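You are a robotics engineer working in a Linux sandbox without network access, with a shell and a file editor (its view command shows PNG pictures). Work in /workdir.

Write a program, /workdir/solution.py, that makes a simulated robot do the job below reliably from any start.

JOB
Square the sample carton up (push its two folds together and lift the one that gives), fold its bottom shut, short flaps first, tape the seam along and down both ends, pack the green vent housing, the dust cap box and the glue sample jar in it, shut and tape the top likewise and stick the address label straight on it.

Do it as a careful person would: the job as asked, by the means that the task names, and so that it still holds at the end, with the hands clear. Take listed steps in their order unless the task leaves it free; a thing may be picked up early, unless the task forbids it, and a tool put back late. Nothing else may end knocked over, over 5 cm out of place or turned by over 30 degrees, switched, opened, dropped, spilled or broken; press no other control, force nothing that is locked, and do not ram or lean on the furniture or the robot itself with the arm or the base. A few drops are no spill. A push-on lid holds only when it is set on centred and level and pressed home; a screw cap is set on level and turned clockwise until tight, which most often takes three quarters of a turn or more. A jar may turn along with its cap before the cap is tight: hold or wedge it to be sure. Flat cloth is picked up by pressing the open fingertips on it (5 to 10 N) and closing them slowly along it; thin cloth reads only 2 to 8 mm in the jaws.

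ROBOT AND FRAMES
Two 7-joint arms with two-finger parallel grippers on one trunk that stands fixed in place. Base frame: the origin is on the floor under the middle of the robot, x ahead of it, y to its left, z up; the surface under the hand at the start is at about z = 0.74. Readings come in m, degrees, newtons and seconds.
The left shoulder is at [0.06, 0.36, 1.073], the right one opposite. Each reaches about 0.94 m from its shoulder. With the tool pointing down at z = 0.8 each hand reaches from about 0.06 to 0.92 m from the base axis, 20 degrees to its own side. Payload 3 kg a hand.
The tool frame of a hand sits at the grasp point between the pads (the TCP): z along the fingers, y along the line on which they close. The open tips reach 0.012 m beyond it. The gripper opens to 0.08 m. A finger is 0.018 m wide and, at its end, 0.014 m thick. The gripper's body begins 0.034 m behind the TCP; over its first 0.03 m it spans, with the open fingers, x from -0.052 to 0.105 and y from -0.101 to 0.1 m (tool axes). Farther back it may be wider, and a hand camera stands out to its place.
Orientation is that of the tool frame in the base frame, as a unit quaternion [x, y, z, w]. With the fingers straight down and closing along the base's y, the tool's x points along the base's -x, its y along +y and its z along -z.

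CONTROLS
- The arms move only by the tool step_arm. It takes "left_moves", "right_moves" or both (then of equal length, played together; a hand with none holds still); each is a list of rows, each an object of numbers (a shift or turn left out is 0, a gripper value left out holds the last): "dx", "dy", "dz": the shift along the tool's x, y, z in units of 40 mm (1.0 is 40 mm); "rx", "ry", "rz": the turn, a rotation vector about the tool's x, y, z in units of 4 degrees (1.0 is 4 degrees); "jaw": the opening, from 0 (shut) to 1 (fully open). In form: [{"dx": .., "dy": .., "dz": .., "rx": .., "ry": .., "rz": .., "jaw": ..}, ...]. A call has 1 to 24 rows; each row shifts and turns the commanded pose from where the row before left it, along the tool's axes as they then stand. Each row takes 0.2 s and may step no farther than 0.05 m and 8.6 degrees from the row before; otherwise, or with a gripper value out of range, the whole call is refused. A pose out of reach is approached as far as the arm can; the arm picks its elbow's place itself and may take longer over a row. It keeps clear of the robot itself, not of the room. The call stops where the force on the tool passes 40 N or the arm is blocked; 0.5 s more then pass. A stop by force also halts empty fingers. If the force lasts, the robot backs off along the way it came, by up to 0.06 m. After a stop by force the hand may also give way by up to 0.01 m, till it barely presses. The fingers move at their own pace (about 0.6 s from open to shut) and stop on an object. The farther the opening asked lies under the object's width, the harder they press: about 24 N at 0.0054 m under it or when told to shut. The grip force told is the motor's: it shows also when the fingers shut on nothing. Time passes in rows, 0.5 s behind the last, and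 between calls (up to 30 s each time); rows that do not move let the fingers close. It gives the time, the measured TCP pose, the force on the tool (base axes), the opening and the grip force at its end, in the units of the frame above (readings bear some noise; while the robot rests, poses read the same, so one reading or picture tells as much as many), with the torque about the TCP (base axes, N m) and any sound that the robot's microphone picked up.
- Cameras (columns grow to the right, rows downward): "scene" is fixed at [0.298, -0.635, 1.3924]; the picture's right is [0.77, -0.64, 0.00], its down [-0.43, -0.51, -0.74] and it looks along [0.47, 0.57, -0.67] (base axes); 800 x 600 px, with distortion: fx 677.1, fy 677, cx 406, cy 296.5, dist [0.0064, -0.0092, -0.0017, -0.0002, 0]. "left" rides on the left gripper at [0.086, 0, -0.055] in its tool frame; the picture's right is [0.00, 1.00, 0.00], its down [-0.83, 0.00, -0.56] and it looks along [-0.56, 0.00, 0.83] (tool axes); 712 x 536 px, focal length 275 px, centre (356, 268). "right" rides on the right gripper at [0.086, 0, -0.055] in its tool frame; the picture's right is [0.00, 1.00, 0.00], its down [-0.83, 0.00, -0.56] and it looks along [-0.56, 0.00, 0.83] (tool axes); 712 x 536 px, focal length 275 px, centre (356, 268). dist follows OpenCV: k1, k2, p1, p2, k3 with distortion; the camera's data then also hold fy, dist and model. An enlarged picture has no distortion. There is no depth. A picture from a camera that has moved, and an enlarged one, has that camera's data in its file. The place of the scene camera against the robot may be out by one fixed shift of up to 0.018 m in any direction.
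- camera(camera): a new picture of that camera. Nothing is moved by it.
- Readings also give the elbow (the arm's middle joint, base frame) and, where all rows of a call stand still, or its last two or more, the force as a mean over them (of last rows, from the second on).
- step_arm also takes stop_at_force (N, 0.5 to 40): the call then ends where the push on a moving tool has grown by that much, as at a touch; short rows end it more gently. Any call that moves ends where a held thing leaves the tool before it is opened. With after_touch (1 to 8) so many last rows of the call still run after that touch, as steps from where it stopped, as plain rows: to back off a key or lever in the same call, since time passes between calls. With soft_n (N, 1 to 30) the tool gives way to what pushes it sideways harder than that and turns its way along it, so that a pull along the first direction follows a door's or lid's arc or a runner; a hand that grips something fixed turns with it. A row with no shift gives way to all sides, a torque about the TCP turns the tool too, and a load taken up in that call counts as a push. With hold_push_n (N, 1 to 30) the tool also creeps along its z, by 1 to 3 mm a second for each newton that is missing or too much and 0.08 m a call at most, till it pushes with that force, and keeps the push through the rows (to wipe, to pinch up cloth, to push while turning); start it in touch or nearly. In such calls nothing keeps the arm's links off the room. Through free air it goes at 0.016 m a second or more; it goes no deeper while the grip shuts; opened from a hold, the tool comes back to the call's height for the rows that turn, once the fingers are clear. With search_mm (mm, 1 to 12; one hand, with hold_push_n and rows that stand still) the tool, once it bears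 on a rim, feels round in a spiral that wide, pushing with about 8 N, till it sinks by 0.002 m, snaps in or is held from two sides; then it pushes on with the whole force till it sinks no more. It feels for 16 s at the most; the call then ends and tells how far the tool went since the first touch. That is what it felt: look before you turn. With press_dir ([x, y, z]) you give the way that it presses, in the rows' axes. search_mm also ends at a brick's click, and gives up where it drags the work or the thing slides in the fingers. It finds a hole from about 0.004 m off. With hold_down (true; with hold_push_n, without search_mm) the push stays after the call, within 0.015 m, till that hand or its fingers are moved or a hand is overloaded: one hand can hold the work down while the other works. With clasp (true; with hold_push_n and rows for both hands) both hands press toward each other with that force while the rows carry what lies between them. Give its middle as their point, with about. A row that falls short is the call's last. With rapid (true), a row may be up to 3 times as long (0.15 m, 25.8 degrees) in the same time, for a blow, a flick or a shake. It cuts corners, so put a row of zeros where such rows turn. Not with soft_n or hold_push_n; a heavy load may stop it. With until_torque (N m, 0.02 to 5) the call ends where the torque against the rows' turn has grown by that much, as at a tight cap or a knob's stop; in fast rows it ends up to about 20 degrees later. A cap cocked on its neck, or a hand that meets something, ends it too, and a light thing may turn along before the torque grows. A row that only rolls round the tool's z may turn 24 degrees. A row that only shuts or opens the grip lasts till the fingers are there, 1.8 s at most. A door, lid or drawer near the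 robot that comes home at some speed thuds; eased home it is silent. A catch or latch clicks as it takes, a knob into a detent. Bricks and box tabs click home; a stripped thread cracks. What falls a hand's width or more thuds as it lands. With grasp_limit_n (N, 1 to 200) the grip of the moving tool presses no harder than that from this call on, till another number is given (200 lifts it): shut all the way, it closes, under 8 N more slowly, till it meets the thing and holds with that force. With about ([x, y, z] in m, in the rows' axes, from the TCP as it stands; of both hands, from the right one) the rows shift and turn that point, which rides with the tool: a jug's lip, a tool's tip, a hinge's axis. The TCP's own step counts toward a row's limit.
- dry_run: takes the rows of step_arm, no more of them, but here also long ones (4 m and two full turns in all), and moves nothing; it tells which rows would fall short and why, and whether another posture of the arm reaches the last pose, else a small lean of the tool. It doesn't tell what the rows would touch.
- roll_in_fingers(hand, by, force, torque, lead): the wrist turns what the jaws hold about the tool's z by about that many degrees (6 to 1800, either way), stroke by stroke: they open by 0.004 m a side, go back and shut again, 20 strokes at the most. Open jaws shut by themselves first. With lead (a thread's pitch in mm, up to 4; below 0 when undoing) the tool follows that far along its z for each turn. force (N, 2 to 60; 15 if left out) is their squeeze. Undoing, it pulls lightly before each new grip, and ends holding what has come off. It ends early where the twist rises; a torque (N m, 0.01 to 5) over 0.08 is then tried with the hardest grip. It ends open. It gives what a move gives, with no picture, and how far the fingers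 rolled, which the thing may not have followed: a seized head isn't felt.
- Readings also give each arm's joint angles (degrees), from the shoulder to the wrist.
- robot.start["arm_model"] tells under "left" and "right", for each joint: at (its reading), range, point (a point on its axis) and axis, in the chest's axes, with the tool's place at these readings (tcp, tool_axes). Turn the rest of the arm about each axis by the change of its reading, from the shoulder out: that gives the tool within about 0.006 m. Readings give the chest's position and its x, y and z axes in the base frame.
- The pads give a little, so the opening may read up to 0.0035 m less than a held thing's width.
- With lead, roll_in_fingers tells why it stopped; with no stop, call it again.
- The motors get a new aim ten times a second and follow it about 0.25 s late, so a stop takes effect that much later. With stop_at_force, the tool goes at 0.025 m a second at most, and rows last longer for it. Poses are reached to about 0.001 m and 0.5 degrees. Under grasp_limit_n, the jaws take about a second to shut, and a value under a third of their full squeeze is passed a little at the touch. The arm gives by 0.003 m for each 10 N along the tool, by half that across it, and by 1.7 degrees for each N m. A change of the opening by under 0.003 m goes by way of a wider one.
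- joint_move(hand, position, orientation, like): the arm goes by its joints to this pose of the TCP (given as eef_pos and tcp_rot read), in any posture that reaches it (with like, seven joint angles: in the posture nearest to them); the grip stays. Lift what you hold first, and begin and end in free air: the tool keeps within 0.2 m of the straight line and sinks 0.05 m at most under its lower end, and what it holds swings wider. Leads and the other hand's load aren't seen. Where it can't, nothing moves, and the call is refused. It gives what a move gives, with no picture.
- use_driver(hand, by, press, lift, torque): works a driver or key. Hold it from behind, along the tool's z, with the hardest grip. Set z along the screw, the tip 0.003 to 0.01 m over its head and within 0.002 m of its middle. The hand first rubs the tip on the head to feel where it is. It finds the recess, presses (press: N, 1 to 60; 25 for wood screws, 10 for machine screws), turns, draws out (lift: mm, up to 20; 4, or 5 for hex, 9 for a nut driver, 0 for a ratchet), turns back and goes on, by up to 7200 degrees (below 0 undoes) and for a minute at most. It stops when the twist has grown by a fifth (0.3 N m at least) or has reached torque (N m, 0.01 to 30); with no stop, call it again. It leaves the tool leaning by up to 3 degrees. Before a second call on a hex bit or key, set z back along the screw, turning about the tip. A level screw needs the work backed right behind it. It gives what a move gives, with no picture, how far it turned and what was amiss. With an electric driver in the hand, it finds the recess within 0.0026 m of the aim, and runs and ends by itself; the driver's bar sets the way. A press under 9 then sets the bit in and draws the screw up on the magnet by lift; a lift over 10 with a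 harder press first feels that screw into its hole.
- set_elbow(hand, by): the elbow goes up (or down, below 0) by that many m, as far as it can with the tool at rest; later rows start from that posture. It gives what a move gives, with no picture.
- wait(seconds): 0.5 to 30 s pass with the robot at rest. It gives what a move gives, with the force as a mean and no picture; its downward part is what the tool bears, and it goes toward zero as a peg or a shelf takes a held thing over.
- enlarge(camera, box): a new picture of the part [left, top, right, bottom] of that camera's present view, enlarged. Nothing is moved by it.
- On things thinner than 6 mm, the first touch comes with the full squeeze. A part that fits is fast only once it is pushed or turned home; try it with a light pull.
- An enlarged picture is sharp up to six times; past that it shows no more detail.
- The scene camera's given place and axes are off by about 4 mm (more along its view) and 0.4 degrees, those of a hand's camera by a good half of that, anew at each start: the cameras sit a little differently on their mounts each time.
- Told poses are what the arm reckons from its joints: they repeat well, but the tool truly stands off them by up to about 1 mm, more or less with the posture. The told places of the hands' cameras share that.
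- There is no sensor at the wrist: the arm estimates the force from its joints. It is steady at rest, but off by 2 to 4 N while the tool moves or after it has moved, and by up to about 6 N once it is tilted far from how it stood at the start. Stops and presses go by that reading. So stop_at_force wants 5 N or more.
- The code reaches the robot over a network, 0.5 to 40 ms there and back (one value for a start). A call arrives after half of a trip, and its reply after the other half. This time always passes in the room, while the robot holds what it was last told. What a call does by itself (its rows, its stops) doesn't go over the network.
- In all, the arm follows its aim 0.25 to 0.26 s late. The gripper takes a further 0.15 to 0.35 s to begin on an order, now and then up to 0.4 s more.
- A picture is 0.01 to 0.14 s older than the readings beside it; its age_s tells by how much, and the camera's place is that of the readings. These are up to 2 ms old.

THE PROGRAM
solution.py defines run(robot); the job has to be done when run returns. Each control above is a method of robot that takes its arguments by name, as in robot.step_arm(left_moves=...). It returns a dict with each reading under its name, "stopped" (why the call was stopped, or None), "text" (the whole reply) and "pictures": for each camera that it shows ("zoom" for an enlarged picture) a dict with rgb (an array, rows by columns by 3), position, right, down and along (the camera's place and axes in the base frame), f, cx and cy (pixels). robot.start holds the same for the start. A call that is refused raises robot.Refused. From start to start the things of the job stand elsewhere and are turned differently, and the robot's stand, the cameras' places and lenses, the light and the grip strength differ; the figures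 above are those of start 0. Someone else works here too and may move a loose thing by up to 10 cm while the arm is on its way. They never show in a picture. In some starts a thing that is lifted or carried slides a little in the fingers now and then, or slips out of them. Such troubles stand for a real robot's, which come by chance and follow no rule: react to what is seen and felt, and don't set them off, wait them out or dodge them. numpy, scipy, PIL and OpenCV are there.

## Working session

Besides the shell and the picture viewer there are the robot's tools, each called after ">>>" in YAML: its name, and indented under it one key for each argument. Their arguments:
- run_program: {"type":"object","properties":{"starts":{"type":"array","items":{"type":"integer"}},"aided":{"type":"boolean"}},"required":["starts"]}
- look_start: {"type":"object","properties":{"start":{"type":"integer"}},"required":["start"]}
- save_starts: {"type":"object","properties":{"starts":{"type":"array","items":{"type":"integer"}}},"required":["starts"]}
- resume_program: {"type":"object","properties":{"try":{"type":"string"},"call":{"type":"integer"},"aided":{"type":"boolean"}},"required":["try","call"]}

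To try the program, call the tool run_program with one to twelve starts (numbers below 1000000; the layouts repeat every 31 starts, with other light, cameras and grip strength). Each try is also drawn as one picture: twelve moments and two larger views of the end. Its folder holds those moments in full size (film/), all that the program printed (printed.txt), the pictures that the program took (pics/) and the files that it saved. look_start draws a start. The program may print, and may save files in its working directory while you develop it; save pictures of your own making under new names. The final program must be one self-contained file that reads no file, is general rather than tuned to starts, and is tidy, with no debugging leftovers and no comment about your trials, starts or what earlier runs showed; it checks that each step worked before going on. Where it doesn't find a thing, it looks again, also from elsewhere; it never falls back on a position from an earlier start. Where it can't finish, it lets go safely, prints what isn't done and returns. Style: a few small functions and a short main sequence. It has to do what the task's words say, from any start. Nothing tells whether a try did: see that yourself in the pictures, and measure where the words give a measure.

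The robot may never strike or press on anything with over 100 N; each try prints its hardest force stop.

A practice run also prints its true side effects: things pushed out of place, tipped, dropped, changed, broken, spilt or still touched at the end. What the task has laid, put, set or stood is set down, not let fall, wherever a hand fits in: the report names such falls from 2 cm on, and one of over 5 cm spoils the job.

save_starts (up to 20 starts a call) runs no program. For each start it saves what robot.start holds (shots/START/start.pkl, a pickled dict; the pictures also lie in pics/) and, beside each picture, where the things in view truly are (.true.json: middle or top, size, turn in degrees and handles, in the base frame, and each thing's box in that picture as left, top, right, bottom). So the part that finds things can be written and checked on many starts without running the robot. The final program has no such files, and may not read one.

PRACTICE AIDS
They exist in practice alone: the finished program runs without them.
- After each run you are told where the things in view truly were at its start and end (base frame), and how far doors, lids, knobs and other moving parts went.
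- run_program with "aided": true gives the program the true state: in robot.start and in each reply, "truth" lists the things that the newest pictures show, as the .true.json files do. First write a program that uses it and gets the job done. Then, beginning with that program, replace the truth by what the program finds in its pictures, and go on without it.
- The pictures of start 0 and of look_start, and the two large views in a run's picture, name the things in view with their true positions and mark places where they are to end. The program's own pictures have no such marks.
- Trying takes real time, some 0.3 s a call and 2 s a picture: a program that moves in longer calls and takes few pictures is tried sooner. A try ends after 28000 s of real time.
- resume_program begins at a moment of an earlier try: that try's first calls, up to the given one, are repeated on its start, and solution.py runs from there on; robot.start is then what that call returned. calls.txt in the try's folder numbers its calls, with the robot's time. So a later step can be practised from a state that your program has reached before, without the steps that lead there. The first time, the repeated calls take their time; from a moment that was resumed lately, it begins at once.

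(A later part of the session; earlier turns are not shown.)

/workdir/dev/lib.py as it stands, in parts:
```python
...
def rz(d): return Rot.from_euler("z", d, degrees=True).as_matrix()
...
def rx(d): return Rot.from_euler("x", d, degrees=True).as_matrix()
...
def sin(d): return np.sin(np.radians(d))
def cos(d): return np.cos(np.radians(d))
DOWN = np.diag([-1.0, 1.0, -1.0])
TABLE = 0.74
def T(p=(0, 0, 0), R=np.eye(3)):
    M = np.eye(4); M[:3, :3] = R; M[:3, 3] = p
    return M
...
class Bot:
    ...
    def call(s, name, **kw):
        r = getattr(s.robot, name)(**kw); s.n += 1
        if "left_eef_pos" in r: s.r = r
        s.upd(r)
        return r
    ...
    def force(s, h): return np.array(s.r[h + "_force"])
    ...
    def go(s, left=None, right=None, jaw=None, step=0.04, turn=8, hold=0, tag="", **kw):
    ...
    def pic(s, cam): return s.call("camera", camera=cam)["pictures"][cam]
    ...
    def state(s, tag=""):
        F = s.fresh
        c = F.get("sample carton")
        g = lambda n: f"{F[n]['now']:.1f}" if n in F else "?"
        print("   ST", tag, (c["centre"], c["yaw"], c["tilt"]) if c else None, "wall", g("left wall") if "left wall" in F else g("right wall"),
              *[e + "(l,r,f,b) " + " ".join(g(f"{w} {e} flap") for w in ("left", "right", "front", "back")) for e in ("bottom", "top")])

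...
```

View /workdir/v/m.jpg

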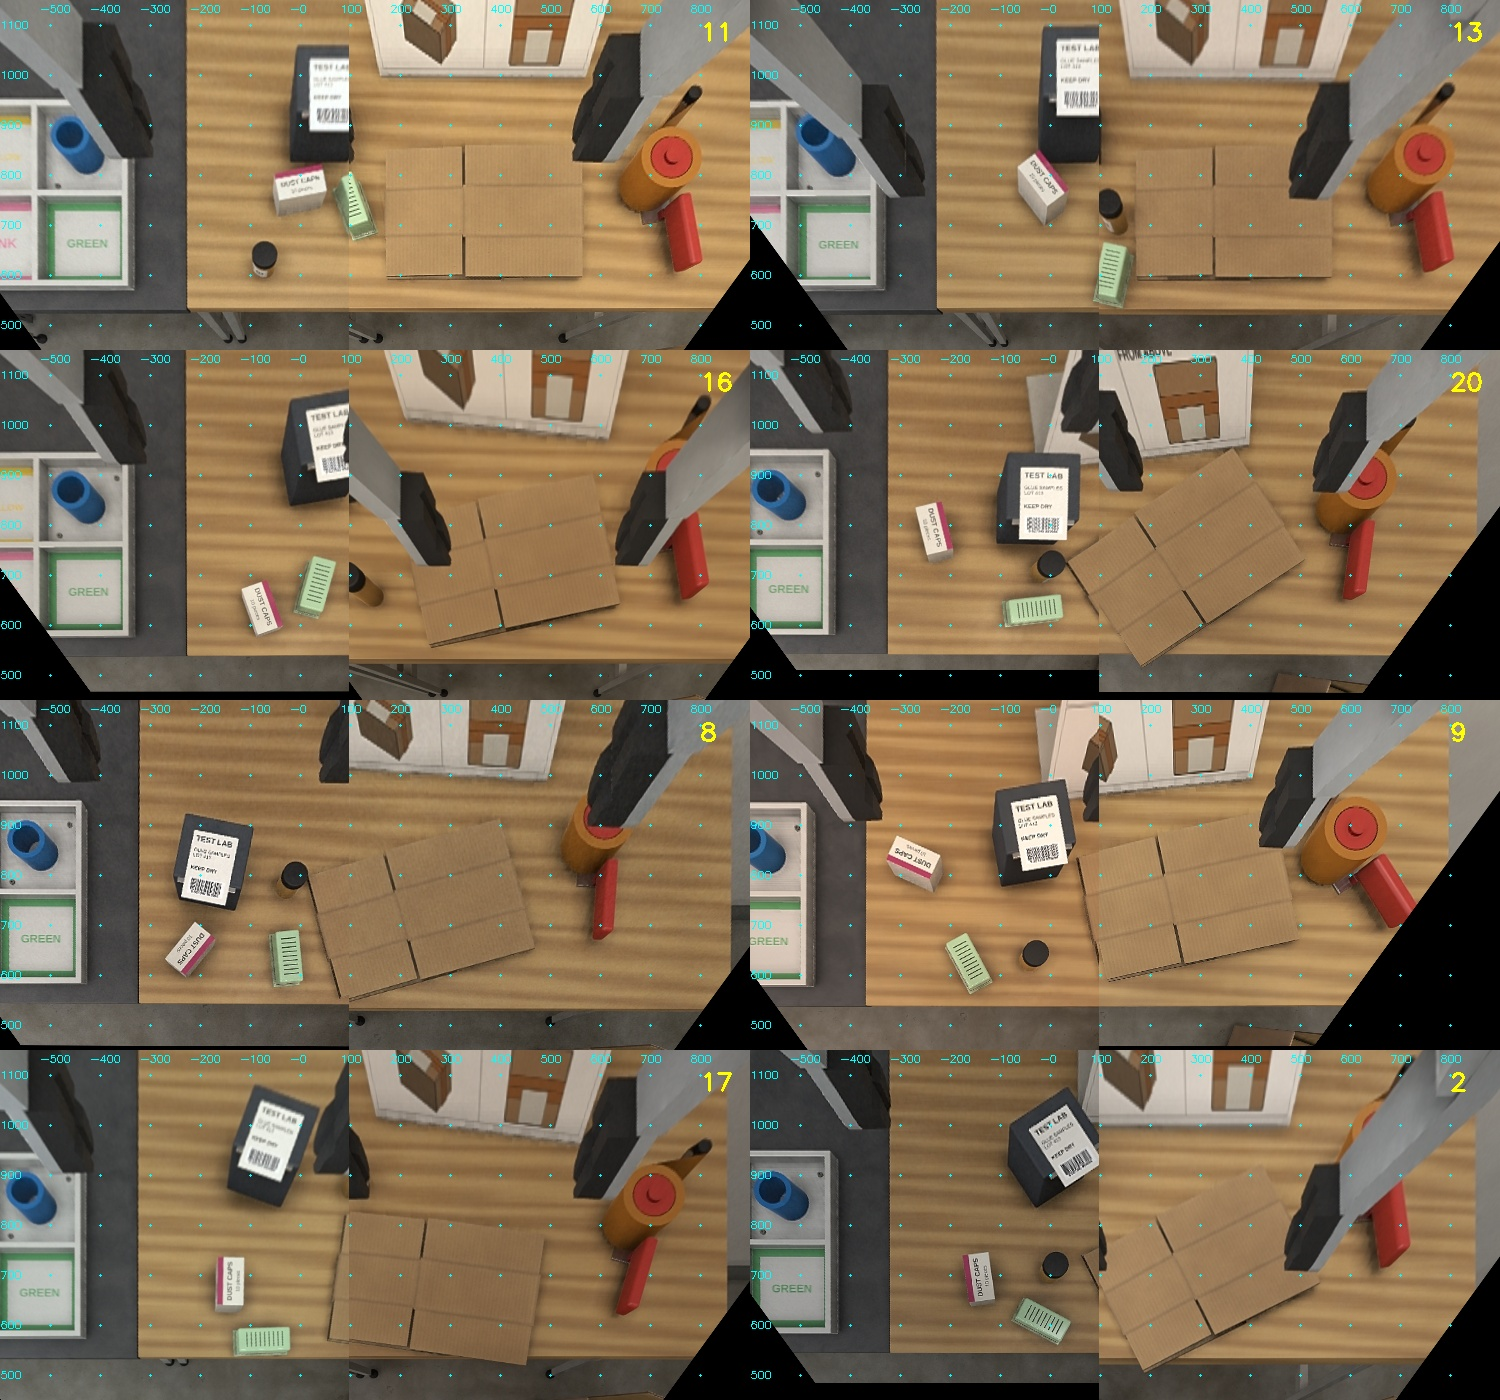

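```bash
cd /workdir
cat > dev/sq.py <<'EOF'

def cframe(b):
    c = b.T["sample carton"]
    return T([c["centre"][0], c["centre"][1], TABLE], rz(c["yaw"] + 90))

def drag(b, C, C1):
    at = lambda C, z: C @ T([0, -.11, z + .012], DOWN)
    b.go(right=at(C, .06), jaw=.08)
    b.go(right=at(C, .018), step=.02)
    b.go(right=at(C, .007), step=.004, hold=1, tag="press")
    b.go(right=at(C1, .007), step=.008, turn=2, tag="drag"); b.state()
    b.go(right=at(C1, .06))

def lstop(C, t, y=.1205, z=.001):
    return C @ T([0, y, z + .018 * sin(t)], rx(-t) @ rz(-90) @ DOWN) @ T([.009, 0, -.012])
def rpad(C, y, z, t):
    return C @ T([0, y, z], rx(t) @ DOWN) @ T([0, .04, -.012])
def rtop(C, a, dz, t):
    return C @ T([0, -.12 - .16 * cos(a) + .078, .006 + .16 * sin(a) + dz], rx(t) @ DOWN) @ T([0, -.04, -.012])

def square(b, C):
    b.go(left=lstop(C, 0, .13, .08), right=rpad(C, -.292, .08, 12), jaw=dict(left=.05, right=.08))
    b.go(left=lstop(C, 0, .13, .015), right=rpad(C, -.292, .018, 12))
    b.go(left=lstop(C, 0, .13, -.001), right=rpad(C, -.292, .0035, 12), step=.005)
    b.go(left=lstop(C, 0, .116, -.001), right=rpad(C, -.276, .0035, 12), step=.003, tag="touch"); b.state()
    b.go(left=lstop(C, 0, .108, -.001), right=rpad(C, -.267, .012, 12), step=.002, hold=2, tag="push"); b.state()
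    def both(a):
        over = np.interp(a, [5, 12, 25, 50, 90], [.012, .009, .005, .003, .002])
        t = np.interp(a, [20, 65], [0, 34])
        return (lstop(C, t, .12 + .003 * sin(a) - over, np.interp(a, [20, 65], [-.001, .001])),
                rpad(C, -.12 - .16 * cos(a) - .003 * sin(a) + .001 + over, .16 * sin(a) - .002, np.interp(a, [60, 88], [12, 7])))
    for a0, a1, da in ((6, 20, 2), (20, 60, 3), (60, 88, 3)):
        L, R = zip(*[both(a) for a in np.arange(a0, a1 + .1, da)])
        b.go(left=L, right=R, tag="arc"); b.state()
    b.go(right=rtop(C, 88, -.005, 4), step=.003, turn=1, hold=1, tag="top"); b.state()
    b.go(left=[lstop(C, 34, .15, .03), lstop(C, 34, .3, .16)]); b.state()
EOF
cat > dev/e1.py <<'EOF'

def run(robot):
    b = Bot(robot)
    C1 = T([.68, -.22, TABLE])
    drag(b, cframe(b), C1)
    b.pic("scene"); b.state()
    C = cframe(b)
    square(b, C)
    b.pic("left")
    for top in (110, 130, 150):
        b.go(right=[rtop(C, a, -.005, np.interp(a, [88, 105], [4, -2])) for a in np.arange(90, top + 1, 4)], hold=3, tag="over"); b.state()
        b.pic("left")
        b.go(right=[rtop(C, a, -.005, np.interp(a, [88, 105], [4, -2])) for a in np.arange(top, 89, -4)], hold=3, tag="back"); b.state()
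    b.go(right=rtop(C, 90, .03, -8), step=.004, turn=2); b.state()
    b.call("wait", seconds=10); b.state()
    b.pic("left")
EOF
./mk dev/sq.py dev/e1.py
```

```text
(no output)
```

>>> run_program:
  starts: [17]
  aided: true

```text
start 17: the program ran to its end; ended at 21 s after 13 calls; force stops 1, the hardest at 44 N; side effects: lab carton right is still touched; lab carton left is still touched; picture: runs/011_start17/film.png
truly, at the start (base frame, m): sample carton middle [0.687, -0.195, 0.742], turned -98.0 degrees; green vent housing middle [0.57, 0.078, 0.755], turned -88.0 degrees; sample carton inside top [0.643, -0.189, 0.823], turned -98.0 degrees; dust cap box middle [0.677, 0.145, 0.758], turned -1.0 degrees; glue sample jar middle [0.888, -0.111, 0.762], turned -27.0 degrees; address label middle [0.89, 0.084, 0.815], turned -110.0 degrees; sample carton back bottom flap middle [0.574, -0.341, 0.751], turned to 0.0 degrees (shut 90.0, open 0.0); sample carton right bottom flap middle [0.573, -0.381, 0.745], turned to -0.0 degrees (shut 90.0, open 0.0); sample carton back wall middle [0.665, -0.353, 0.751], turned to 178.0 degrees (shut 90.0, open 0.0); sample carton right wall middle [0.659, -0.393, 0.745], turned to 2.0 degrees (shut 90.0, open 0.0); sample carton front bottom flap middle [0.597, -0.182, 0.742], turned to 0.0 degrees (shut 90.0, open 0.0); sample carton left bottom flap middle [0.606, -0.143, 0.748], turned to 0.0 degrees (shut 90.0, open 0.0); sample carton back top flap middle [0.755, -0.366, 0.751], turned to 0.0 degrees (shut 90.0, open 0.0); sample carton right top flap middle [0.746, -0.405, 0.745], turned to -0.0 degrees (shut 90.0, open 0.0); sample carton left wall middle [0.693, -0.155, 0.748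], turned to 2.0 degrees (shut 90.0, open 0.0); sample carton front top flap middle [0.778, -0.208, 0.742], turned to 0.0 degrees (shut 90.0, open 0.0)
truly, at the end (base frame, m): sample carton middle [0.686, -0.2, 0.78], turned -91.0 degrees; green vent housing middle [0.57, 0.078, 0.755], turned -88.0 degrees; sample carton inside top [0.642, -0.173, 0.857], turned -91.0 degrees; dust cap box middle [0.677, 0.145, 0.758], turned -1.0 degrees; glue sample jar middle [0.888, -0.111, 0.762], turned -27.0 degrees; address label middle [0.89, 0.084, 0.815], turned -110.0 degrees; sample carton left wall middle [0.686, -0.16, 0.773], turned to 2.0 degrees (shut 90.0, open 0.0); sample carton back wall middle [0.683, -0.349, 0.839], turned to 178.0 degrees (shut 90.0, open 0.0); sample carton right bottom flap middle [0.595, -0.387, 0.846], turned to 0.0 degrees (shut 90.0, open 0.0); sample carton right top flap middle [0.77, -0.39, 0.846], turned to -0.0 degrees (shut 90.0, open 0.0); sample carton left bottom flap middle [0.599, -0.158, 0.773], turned to 0.0 degrees (shut 90.0, open 0.0); sample carton left top flap middle [0.774, -0.161, 0.773], turned to 0.0 degrees (shut 90.0, open 0.0); sample carton back bottom flap middle [0.592, -0.347, 0.839], turned to 0.0 degrees (shut 90.0, open 0.0); sample carton back top flap middle [0.774, -0.35, 0.839], turned to 0.0 degrees (shut 90.0, open 0.0); sample carton front bottom flap middle [0.594, -0.198, 0.78], turned to 0.1 degrees (shut 90.0, open 0.0); sample carton front top flap middle [0.777, -0.202, 0.78], turned to 0.1 degrees (shut 90.0, open 0.0)
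truly, parts that move: sample carton back bottom flap turns from 90 (shut) to 0 (open) degrees: 0 at the start, 0 to 0 on the way, 0 at the end; sample carton right bottom flap turns from 90 (shut) to 0 (open) degrees: -0 at the start, -0 to -0 on the way, 0 at the end; sample carton back wall turns from 90 (shut) to 0 (open) degrees: 178 at the start, 178 to 178 on the way, 178 at the end; sample carton right wall turns from 90 (shut) to 0 (open) degrees: 2 at the start, 2 to 2 on the way, 2 at the end; sample carton front bottom flap turns from 90 (shut) to 0 (open) degrees: 0 at the start, 0 to 0.1 on the way, 0.1 at the end; sample carton left bottom flap turns from 90 (shut) to 0 (open) degrees: 0 at the start, 0 to 0 on the way, 0 at the end; sample carton back top flap turns from 90 (shut) to 0 (open) degrees: 0 at the start, 0 to 0 on the way, 0 at the end; sample carton right top flap turns from 90 (shut) to 0 (open) degrees: -0 at the start, -0 to -0 on the way, -0 at the end
```

```bash
cd /workdir; ./pr 200 | sed 's/bottom(l.*//'
```

```text
runs/011_start17
#1 2s r [ 672 -304 814] e[0 0 2] a0.3 F[-1 0 0] o0.0801 q[ 5 33 0 112 -1 34 14]
#2 3s r [ 672 -303 770] e[1 1 0] a0.3 F[-1 -2 -1] o0.0801 q[ 5 39 0 111 -1 30 14]
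#3 4s press r [ 672 -304 765] e[0 0 6] a0.2 F[-6 -3 13] o0.0798 q[ 5 40 0 111 -1 30 14]
#4 6s drag r [ 682 -328 765] e[2 2 6] a0.5 F[-3 2 12] o0.0798 q[ 1 40 2 109 -2 30 4]
 ST ([0.683, -0.218, 0.742], -91.0, 0) wall 2.0 
#5 7s r [ 680 -330 811] e[ 0 0 -1] a0.0 F[ 1 -1 -2] o0.0801 q[ 1 34 2 111 -2 35 4]
 ST ([0.682, -0.218, 0.742], -91.0, 0) wall 2.0 
#7 10s l [684 -80 832] e[0 0 0] a0.2 F[-3 2 0] o0.0501 q[ 24 58 17 67 -17 58 -49]
#7 10s r [ 678 -473 840] e[0 0 0] a0.3 F[0 0 1] o0.0801 q[-20 33 8 108 11 42 -20]
#8 11s l [685 -80 768] e[ 0 -1 1] a0.2 F[0 0 1] o0.0501 q[ 25 65 16 63 -17 54 -49]
#8 11s r [ 678 -473 779] e[0 0 1] a0.2 F[-2 -1 0] o0.0801 q[-20 41 8 106 11 37 -22]
#9 12s l [685 -80 752] e[ 1 -1 1] a0.2 F[-1 0 1] o0.0501 q[ 26 67 15 62 -18 53 -49]
#9 12s r [ 678 -474 764] e[1 0 1] a0.2 F[-2 -1 0] o0.0801 q[-20 43 8 105 11 36 -22]
#10 14s touch l [686 -90 752] e[2 3 1] a0.2 F[-1 9 2] o0.0501 q[ 27 69 15 58 -17 55 -48]
#10 14s touch r [ 678 -462 764] e[ 0 -4 1] a0.3 F[-1 -9 -1] o0.0801 q[-19 42 8 106 11 35 -20]
 ST ([0.683, -0.22, 0.742], -91.0, 0) wall 2.0 
#11 16s push l [687 -92 752] e[ 3 10 1] a0.7 F[-3 24 5] o0.0501 q[ 27 70 15 56 -18 57 -48]
#11 16s push r [ 678 -462 775] e[ 0 -13 3] a1.2 F[ 0 -22 -2] o0.0801 q[-18 41 7 107 10 36 -19]
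 ST ([0.684, -0.22, 0.745], -91.0, 2) wall 2.0 
#12 18s arc l [687 -88 752] e[3 6 1] a0.3 F[-1 14 3] o0.0501 q[ 27 69 15 58 -17 56 -48]
#12 18s arc r [ 678 -456 815] e[ 0 -11 2] a1.0 F[ 1 -19 2] o0.0801 q[-18 36 8 108 10 39 -18]
 ST ([0.683, -0.217, 0.757], -91.0, 7) wall 2.0 
#13 21s arc l [688 -72 754] e[ 3 13 -2] a8.6 F[-4 3 0] o0.0501 q[ 11 64 28 77 -10 34 -61] stopped in row 12 (right hand): the force on the tool passed its limit at 44 N (the readings are from af
#13 21s arc r [ 681 -426 889] e[ 1 -44 -6] a3.0 F[ 1 -2 1] o0.0801 q[-15 27 8 110 8 44 -12] stopped in row 12 (right hand): the force on the tool passed its limit at 44 N (the readings are f
Traceback (most recent call last):
 File "solution.py", line 173, in run
 try: _run(robot)
 ~~~~^^^^^^^
 File "solution.py", line 161, in run
 square(b, C)
 ~~~~~~^^^^^^
 File "solution.py", line 151, in square
 b.go(left=L, right=R, tag="arc"); b.state()
 ~~~~^^^^^^^^^^^^^^^^^^^^^^^^^^^^
 File "solution.py", line 77, in go
 if r["stopped"] and "as was asked" not in r["stopped"]: raise RuntimeError(r["stopped"])
 ^^^^^^^^^^^^^^^^^^^^^^^^^^^^^^^^
RuntimeError: stopped in row 12 (right hand): the force on the tool passed its limit at 44 N (the readings are from after the stop); the commanded pose is now the measured one
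```

```bash
cd /workdir; cat >> dev/sq.py <<'EOF'

def rside(C, y, z, t):
    return C @ T([0, y, z], rx(t) @ rz(90) @ DOWN) @ T([.009, 0, -.012])
EOF
cat > dev/e1.py <<'EOF'

def run(robot):
    b = Bot(robot); b.show = lambda *a: None
    b.pic("scene")
    for tl, tr, zr in ((0, 0, .001), (3, 0, .001), (6, 0, .001), (9, 0, .001), (3, -3, .001), (6, -3, .001), (6, -7, .001), (0, -4, .001), (6, 6, .007), (-3, 0, .001)):
        C = cframe(b)
        b.go(left=lstop(C, tl, .135, .04), right=rside(C, -.292, .04, tr), jaw=.05)
        b.go(left=lstop(C, tl, .135, -.002), right=rside(C, -.292, zr, tr), step=.008)
        b.go(left=lstop(C, tl, .117, -.002), right=rside(C, -.277, zr, tr), step=.004)
        b.go(right=rside(C, -.277, zr + .007, tr))
        out = []
        for d in np.arange(.004, .0181, .002):
            b.go(left=lstop(C, tl, .12 - d, -.002), right=rside(C, -.28 + d, zr + .007, tr), hold=2)
            out.append((round(d * 1000), round(-b.force("right")[1]), b.T["left wall"]["now"]))
            if out[-1][2] > 2.5: break
        print(tl, tr, zr, out[-2:], b.T["sample carton"]["centre"])
        b.go(left=lstop(C, tl, .135, -.002), right=rside(C, -.292, zr, tr), step=.008)
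        b.go(left=lstop(C, tl, .135, .04), right=rside(C, -.292, .04, tr))
        print("  released", b.T["left wall"]["now"])
        if b.T["left wall"]["now"] > 2.05:
            b.go(right=[rside(C, -.2, .04, 0), rside(C, -.2, .009, 0)], step=.02)
            b.go(right=rside(C, -.2, .04, 0)); print("  flattened", b.T["left wall"]["now"])
EOF
./mk dev/sq.py dev/e1.py
```

```text
(no output)
```

>>> resume_program:
  try: "011_start17"
  call: 7
  aided: true

```text
start 17: the program ran to its end; ended at 41 s after 26 calls; force stops 1, the hardest at 40 N; side effects: none; picture: runs/012_start17/film.png
truly, at the start (base frame, m): sample carton middle [0.687, -0.195, 0.742], turned -98.0 degrees; green vent housing middle [0.57, 0.078, 0.755], turned -88.0 degrees; sample carton inside top [0.643, -0.189, 0.823], turned -98.0 degrees; dust cap box middle [0.677, 0.145, 0.758], turned -1.0 degrees; glue sample jar middle [0.888, -0.111, 0.762], turned -27.0 degrees; address label middle [0.89, 0.084, 0.815], turned -110.0 degrees; sample carton back bottom flap middle [0.574, -0.341, 0.751], turned to 0.0 degrees (shut 90.0, open 0.0); sample carton right bottom flap middle [0.573, -0.381, 0.745], turned to -0.0 degrees (shut 90.0, open 0.0); sample carton back wall middle [0.665, -0.353, 0.751], turned to 178.0 degrees (shut 90.0, open 0.0); sample carton right wall middle [0.659, -0.393, 0.745], turned to 2.0 degrees (shut 90.0, open 0.0); sample carton front bottom flap middle [0.597, -0.182, 0.742], turned to 0.0 degrees (shut 90.0, open 0.0); sample carton left bottom flap middle [0.606, -0.143, 0.748], turned to 0.0 degrees (shut 90.0, open 0.0); sample carton back top flap middle [0.755, -0.366, 0.751], turned to 0.0 degrees (shut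 90.0, open 0.0); sample carton right top flap middle [0.746, -0.405, 0.745], turned to -0.0 degrees (shut 90.0, open 0.0); sample carton left wall middle [0.693, -0.155, 0.748], turned to 2.0 degrees (shut 90.0, open 0.0); sample carton front top flap middle [0.778, -0.208, 0.742], turned to 0.0 degrees (shut 90.0, open 0.0)
truly, at the end (base frame, m): sample carton middle [0.684, -0.22, 0.742], turned -91.0 degrees; green vent housing middle [0.57, 0.078, 0.755], turned -88.0 degrees; sample carton inside top [0.639, -0.219, 0.823], turned -91.0 degrees; dust cap box middle [0.677, 0.145, 0.758], turned -1.0 degrees; glue sample jar middle [0.888, -0.111, 0.762], turned -27.0 degrees; address label middle [0.89, 0.084, 0.815], turned -110.0 degrees; sample carton left wall middle [0.684, -0.18, 0.748], turned to 2.0 degrees (shut 90.0, open 0.0); sample carton right wall middle [0.68, -0.42, 0.745], turned to 2.0 degrees (shut 90.0, open 0.0); sample carton left top flap middle [0.772, -0.181, 0.748], turned to 0.0 degrees (shut 90.0, open 0.0); sample carton right bottom flap middle [0.593, -0.418, 0.745], turned to 0.0 degrees (shut 90.0, open 0.0); sample carton left bottom flap middle [0.597, -0.178, 0.748], turned to 0.0 degrees (shut 90.0, open 0.0); sample carton right top flap middle [0.768, -0.421, 0.745], turned to -0.0 degrees (shut 90.0, open 0.0); sample carton back wall middle [0.681, -0.38, 0.751], turned to 178.0 degrees (shut 90.0, open 0.0); sample carton back bottom flap middle [0.59, -0.378, 0.751], turned to 0.0 degrees (shut 90.0, open 0.0); sample carton front top flap middle [0.775, -0.221, 0.742], turned to 0.1 degrees (shut 90.0, open 0.0); sample carton back top flap middle [0.772, -0.381, 0.751], turned to 0.0 degrees (shut 90.0, open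 0.0)
truly, parts that move: sample carton back bottom flap turns from 90 (shut) to 0 (open) degrees: 0 at the start, 0 to 0 on the way, 0 at the end; sample carton right bottom flap turns from 90 (shut) to 0 (open) degrees: -0 at the start, -0 to -0 on the way, 0 at the end; sample carton back wall turns from 90 (shut) to 0 (open) degrees: 178 at the start, 175 to 178 on the way, 178 at the end; sample carton right wall turns from 90 (shut) to 0 (open) degrees: 2 at the start, 2 to 5 on the way, 2 at the end; sample carton front bottom flap turns from 90 (shut) to 0 (open) degrees: 0 at the start, 0 to 0.1 on the way, 0.1 at the end; sample carton left bottom flap turns from 90 (shut) to 0 (open) degrees: 0 at the start, 0 to 0 on the way, 0 at the end; sample carton back top flap turns from 90 (shut) to 0 (open) degrees: 0 at the start, 0 to 0 on the way, 0 at the end; sample carton right top flap turns from 90 (shut) to 0 (open) degrees: -0 at the start, -0 to -0 on the way, -0 at the end
```

```bash
cd /workdir; ./pr 200
```

```text
runs/012_start17
0 0 0.001 [(10, 21, 2.0), (12, 26, 4.7)] [0.684, -0.22, 0.742]
 released 2.0
3 0 0.001 [(10, 20, 2.0), (12, 24, 5.0)] [0.685, -0.221, 0.742]
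 released 2.0
Traceback (most recent call last):
 File "solution.py", line 182, in run
 try: _run(robot)
 ~~~~^^^^^^^
 File "solution.py", line 165, in run
 b.go(left=lstop(C, tl, .117, -.002), right=rside(C, -.277, zr, tr), step=.004)
 ~~~~^^^^^^^^^^^^^^^^^^^^^^^^^^^^^^^^^^^^^^^^^^^^^^^^^^^^^^^^^^^^^^^^^^^^^^^^^^
 File "solution.py", line 77, in go
 if r["stopped"] and "as was asked" not in r["stopped"]: raise RuntimeError(r["stopped"])
 ^^^^^^^^^^^^^^^^^^^^^^^^^^^^^^^^
RuntimeError: stopped in row 5 (left hand): the force on the tool passed its limit at 40 N (the readings are from after the stop); the commanded pose is now the measured one
```

```bash
cd /workdir && ls && cat dev/lib.py && cat dev/sq.py && cat dev/tail.py && cat mk pr mo
```

```text
__pycache__
dev
mk
mo
pics
pr
runs
shots
solution.py
start0
v
import json, pickle, time
import numpy as np
import cv2
from scipy.spatial.transform import Rotation as Rot

np.set_printoptions(precision=4, suppress=True, linewidth=200)
def rz(d): return Rot.from_euler("z", d, degrees=True).as_matrix()
def ry(d): return Rot.from_euler("y", d, degrees=True).as_matrix()
def rx(d): return Rot.from_euler("x", d, degrees=True).as_matrix()
def V(*a): return np.array(a, float)
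def sin(d): return np.sin(np.radians(d))
def cos(d): return np.cos(np.radians(d))
DOWN = np.diag([-1.0, 1.0, -1.0])
TABLE = 0.74

def T(p=(0, 0, 0), R=np.eye(3)):
    M = np.eye(4); M[:3, :3] = R; M[:3, 3] = p
    return M
inv = np.linalg.inv
def ang(A, B): return np.degrees(Rot.from_matrix(A[:3, :3].T @ B[:3, :3]).magnitude())
def dist(A, B): return np.linalg.norm(A[:3, 3] - B[:3, 3])
def blend(A, B, t):
    rv = Rot.from_matrix(A[:3, :3].T @ B[:3, :3]).as_rotvec()
    return T(A[:3, 3] * (1 - t) + B[:3, 3] * t, A[:3, :3] @ Rot.from_rotvec(rv * t).as_matrix())

def proj(pic, P):
    d = np.atleast_2d(P) - pic["position"]
    z = d @ pic["along"]
    return np.stack([pic["cx"] + pic["f"] * (d @ pic["right"]) / z, pic["cy"] + pic["f"] * (d @ pic["down"]) / z], -1)

class Bot:
    def __init__(s, robot):
        s.robot = robot; s.r = robot.start; s.n = 0
        s.cmd = {h: s.pose(h) for h in ("left", "right")}
        s.T = {}
        s.upd(s.r)
    def upd(s, r):
        s.fresh = {t["name"].replace("sample carton ", ""): t for t in r.get("truth", [])}
        s.T.update(s.fresh)
    def call(s, name, **kw):
        r = getattr(s.robot, name)(**kw); s.n += 1
        if "left_eef_pos" in r: s.r = r
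        s.upd(r)
        return r
    def pose(s, h): return T(s.r[h + "_eef_pos"], Rot.from_quat(s.r[h + "_tcp_rot"]).as_matrix())
    def force(s, h): return np.array(s.r[h + "_force"])
    def sync(s, *hs):
        for h in hs or ("left", "right"): s.cmd[h] = s.pose(h)
    def go(s, left=None, right=None, jaw=None, step=0.04, turn=8, hold=0, tag="", **kw):
        P = {h: ([w] if isinstance(w, np.ndarray) else list(w)) for h, w in (("left", left), ("right", right)) if w is not None}
        jaws = jaw if isinstance(jaw, dict) else {h: jaw for h in P}
        cur = {h: s.cmd[h] for h in P}
        dense = {h: [] for h in P}
        for i in range(max(map(len, P.values()))):
            nxt = {h: P[h][min(i, len(P[h]) - 1)] for h in P}
            n = int(max(max(1, np.ceil(dist(cur[h], nxt[h]) / step), np.ceil(ang(cur[h], nxt[h]) / turn)) for h in P))
            for h in P: dense[h] += [blend(cur[h], nxt[h], (k + 1) / n) for k in range(n)]
            cur = nxt
        for h in P: dense[h] += [cur[h]] * hold
        N = len(next(iter(dense.values())))
        for i in range(0, N, 24):
            args = {}
            for h in P:
                rows = []; A = s.cmd[h]
                for B in dense[h][i:i + 24]:
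                    D = inv(A) @ B
                    v = np.r_[D[:3, 3] / 0.04, Rot.from_matrix(D[:3, :3]).as_rotvec(degrees=True) / 4]
                    row = dict(zip(("dx", "dy", "dz", "rx", "ry", "rz"), np.round(v, 6).tolist()))
                    if jaws.get(h) is not None: row["jaw"] = float(jaws[h] / 0.08)
                    rows.append(row); A = B
                args[h + "_moves"] = rows; s.cmd[h] = A
            r = s.call("step_arm", **args, **kw)
            s.show(tag, P)
            if r["stopped"] or "hold_push_n" in kw or "soft_n" in kw:
                s.sync(*P)
            if "out of reach" in r["text"]: raise RuntimeError(r["text"][r["text"].index("out of reach"):][:500])
            if r["stopped"] and "as was asked" not in r["stopped"]: raise RuntimeError(r["stopped"])
            if r["stopped"]: return False
        return True
    def show(s, tag, hs):
        r = s.r
        keys = set(k for k in r)
        extra = [l[:110] for l in r["text"].split("\n") if not (l.startswith(("left_", "right_", "chest", "clock", "stops so far")) or "joints allow" in l)]
        for h in hs:
            M = s.pose(h)
            print(f"#{s.n} {r['clock']:.0f}s {tag} {h[0]} {np.round(M[:3,3]*1000).astype(int)} e{np.round((M[:3,3]-s.cmd[h][:3,3])*1000).astype(int)} a{ang(M, s.cmd[h]):.1f} F{np.round(r[h+'_force']).astype(int)} o{r[h+'_opening']} q{np.round(r[h+'_joint angles']).astype(int)}", *extra)
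    def jmove(s, h, M, like=None, tag="jm"):
        kw = dict(like=[float(x) for x in like]) if like is not None else {}
        s.call("joint_move", hand=h, position=M[:3, 3].tolist(), orientation=Rot.from_matrix(M[:3, :3]).as_quat().tolist(), **kw)
        s.cmd[h] = M; s.show(tag, [h]); s.sync(h)
    def grip(s, h, w, **kw): s.go(**{h: s.cmd[h]}, jaw=w, tag="grip", **kw); return s.r[h + "_opening"]
    def pic(s, cam): return s.call("camera", camera=cam)["pictures"][cam]
    def zoom(s, cam, P, half):
        if cam == "scene":
            if not hasattr(s, "scene"): s.scene = s.pic("scene")
            pic = s.scene; H, W = 600, 800
        else:
            M = s.pose(cam); H, W = 536, 712; R = M[:3, :3]
            pic = dict(position=M[:3, 3] + R @ V(.086, 0, -.055), right=R[:, 1], down=R @ V(-.827, 0, -.562), along=R @ V(-.562, 0, .827), f=275, cx=356, cy=268)
        u, v = proj(pic, P)[0]
        k = half * pic["f"] / ((np.array(P) - pic["position"]) @ pic["along"])
        box = [int(max(0, u - k)), int(max(0, v - k * .75)), int(min(W, u + k)), int(min(H, v + k * .75))]
        try: return s.call("enlarge", camera=cam, box=box)["pictures"]["zoom"]
        except s.robot.Refused as e: print("zoom refused", e)
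    def state(s, tag=""):
        F = s.fresh
        c = F.get("sample carton")
        g = lambda n: f"{F[n]['now']:.1f}" if n in F else "?"
        print("   ST", tag, (c["centre"], c["yaw"], c["tilt"]) if c else None, "wall", g("left wall") if "left wall" in F else g("right wall"),
              *[e + "(l,r,f,b) " + " ".join(g(f"{w} {e} flap") for w in ("left", "right", "front", "back")) for e in ("bottom", "top")])

ROLLER = V(.1405, -.0495, 0)
H = T([-.04, -.017, 0], DOWN)
def gun_at(p, phi, yaw=0):
    # travel along -X (turned by yaw); phi: forward lean
    R0 = np.column_stack([V(0, 0, -1), V(1, 0, 0), V(0, -1, 0)])
    return T(p, rz(yaw) @ ry(-phi) @ R0) @ T(-ROLLER)

def cframe(b):
    c = b.T["sample carton"]
    return T([c["centre"][0], c["centre"][1], TABLE], rz(c["yaw"] + 90))

def drag(b, C, C1):
    at = lambda C, z: C @ T([0, -.11, z + .012], DOWN)
    b.go(right=at(C, .06), jaw=.08)
    b.go(right=at(C, .018), step=.02)
    b.go(right=at(C, .007), step=.004, hold=1, tag="press")
    b.go(right=at(C1, .007), step=.008, turn=2, tag="drag"); b.state()
    b.go(right=at(C1, .06))

def lstop(C, t, y=.1205, z=.001):
    return C @ T([0, y, z + .018 * sin(t)], rx(-t) @ rz(-90) @ DOWN) @ T([.009, 0, -.012])
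def rpad(C, y, z, t):
    return C @ T([0, y, z], rx(t) @ DOWN) @ T([0, .04, -.012])
def rtop(C, a, dz, t):
    return C @ T([0, -.12 - .16 * cos(a) + .078, .006 + .16 * sin(a) + dz], rx(t) @ DOWN) @ T([0, -.04, -.012])

def square(b, C):
    b.go(left=lstop(C, 0, .13, .08), right=rpad(C, -.292, .08, 12), jaw=dict(left=.05, right=.08))
    b.go(left=lstop(C, 0, .13, .015), right=rpad(C, -.292, .018, 12))
    b.go(left=lstop(C, 0, .13, -.001), right=rpad(C, -.292, .0035, 12), step=.005)
    b.go(left=lstop(C, 0, .116, -.001), right=rpad(C, -.276, .0035, 12), step=.003, tag="touch"); b.state()
    b.go(left=lstop(C, 0, .108, -.001), right=rpad(C, -.267, .012, 12), step=.002, hold=2, tag="push"); b.state()
    def both(a):
        over = np.interp(a, [5, 12, 25, 50, 90], [.012, .009, .005, .003, .002])
        t = np.interp(a, [20, 65], [0, 34])
        return (lstop(C, t, .12 + .003 * sin(a) - over, np.interp(a, [20, 65], [-.001, .001])),
                rpad(C, -.12 - .16 * cos(a) - .003 * sin(a) + .001 + over, .16 * sin(a) - .002, np.interp(a, [60, 88], [12, 7])))
    for a0, a1, da in ((6, 20, 2), (20, 60, 3), (60, 88, 3)):
        L, R = zip(*[both(a) for a in np.arange(a0, a1 + .1, da)])
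        b.go(left=L, right=R, tag="arc"); b.state()
    b.go(right=rtop(C, 88, -.005, 4), step=.003, turn=1, hold=1, tag="top"); b.state()
    b.go(left=[lstop(C, 34, .15, .03), lstop(C, 34, .3, .16)]); b.state()

def rside(C, y, z, t):
    return C @ T([0, y, z], rx(t) @ rz(90) @ DOWN) @ T([.009, 0, -.012])

_run = run
def run(robot):
    try: _run(robot)
    except Exception:
        import traceback; print(traceback.format_exc()[-900:])
    print(" " * 3200)
#!/bin/bash
cd /workdir; cat dev/lib.py "$@" dev/tail.py > solution.py; python3 -m py_compile solution.py
#!/bin/bash
cd /workdir; D=$(ls -d runs/* | tail -1); echo $D; cut -c1-${1:-230} $D/printed.txt | tr -d "'" | grep -v '^ *$' | tr -s ' '
#!/bin/bash
# mo cols width first [count] : montage of last run's pictures
cd /workdir; D=${D:-$(ls -d runs/* | tail -1)}; python3 dev/mont.py v/m.jpg $1 $2 $(ls $D/pics/*.png | grep -E "${G:-.}" | tail -n $3 | head -n ${4:-99} | sed -E "s/(${R:-left|right|zoom}).png/\1.png:r/")
```

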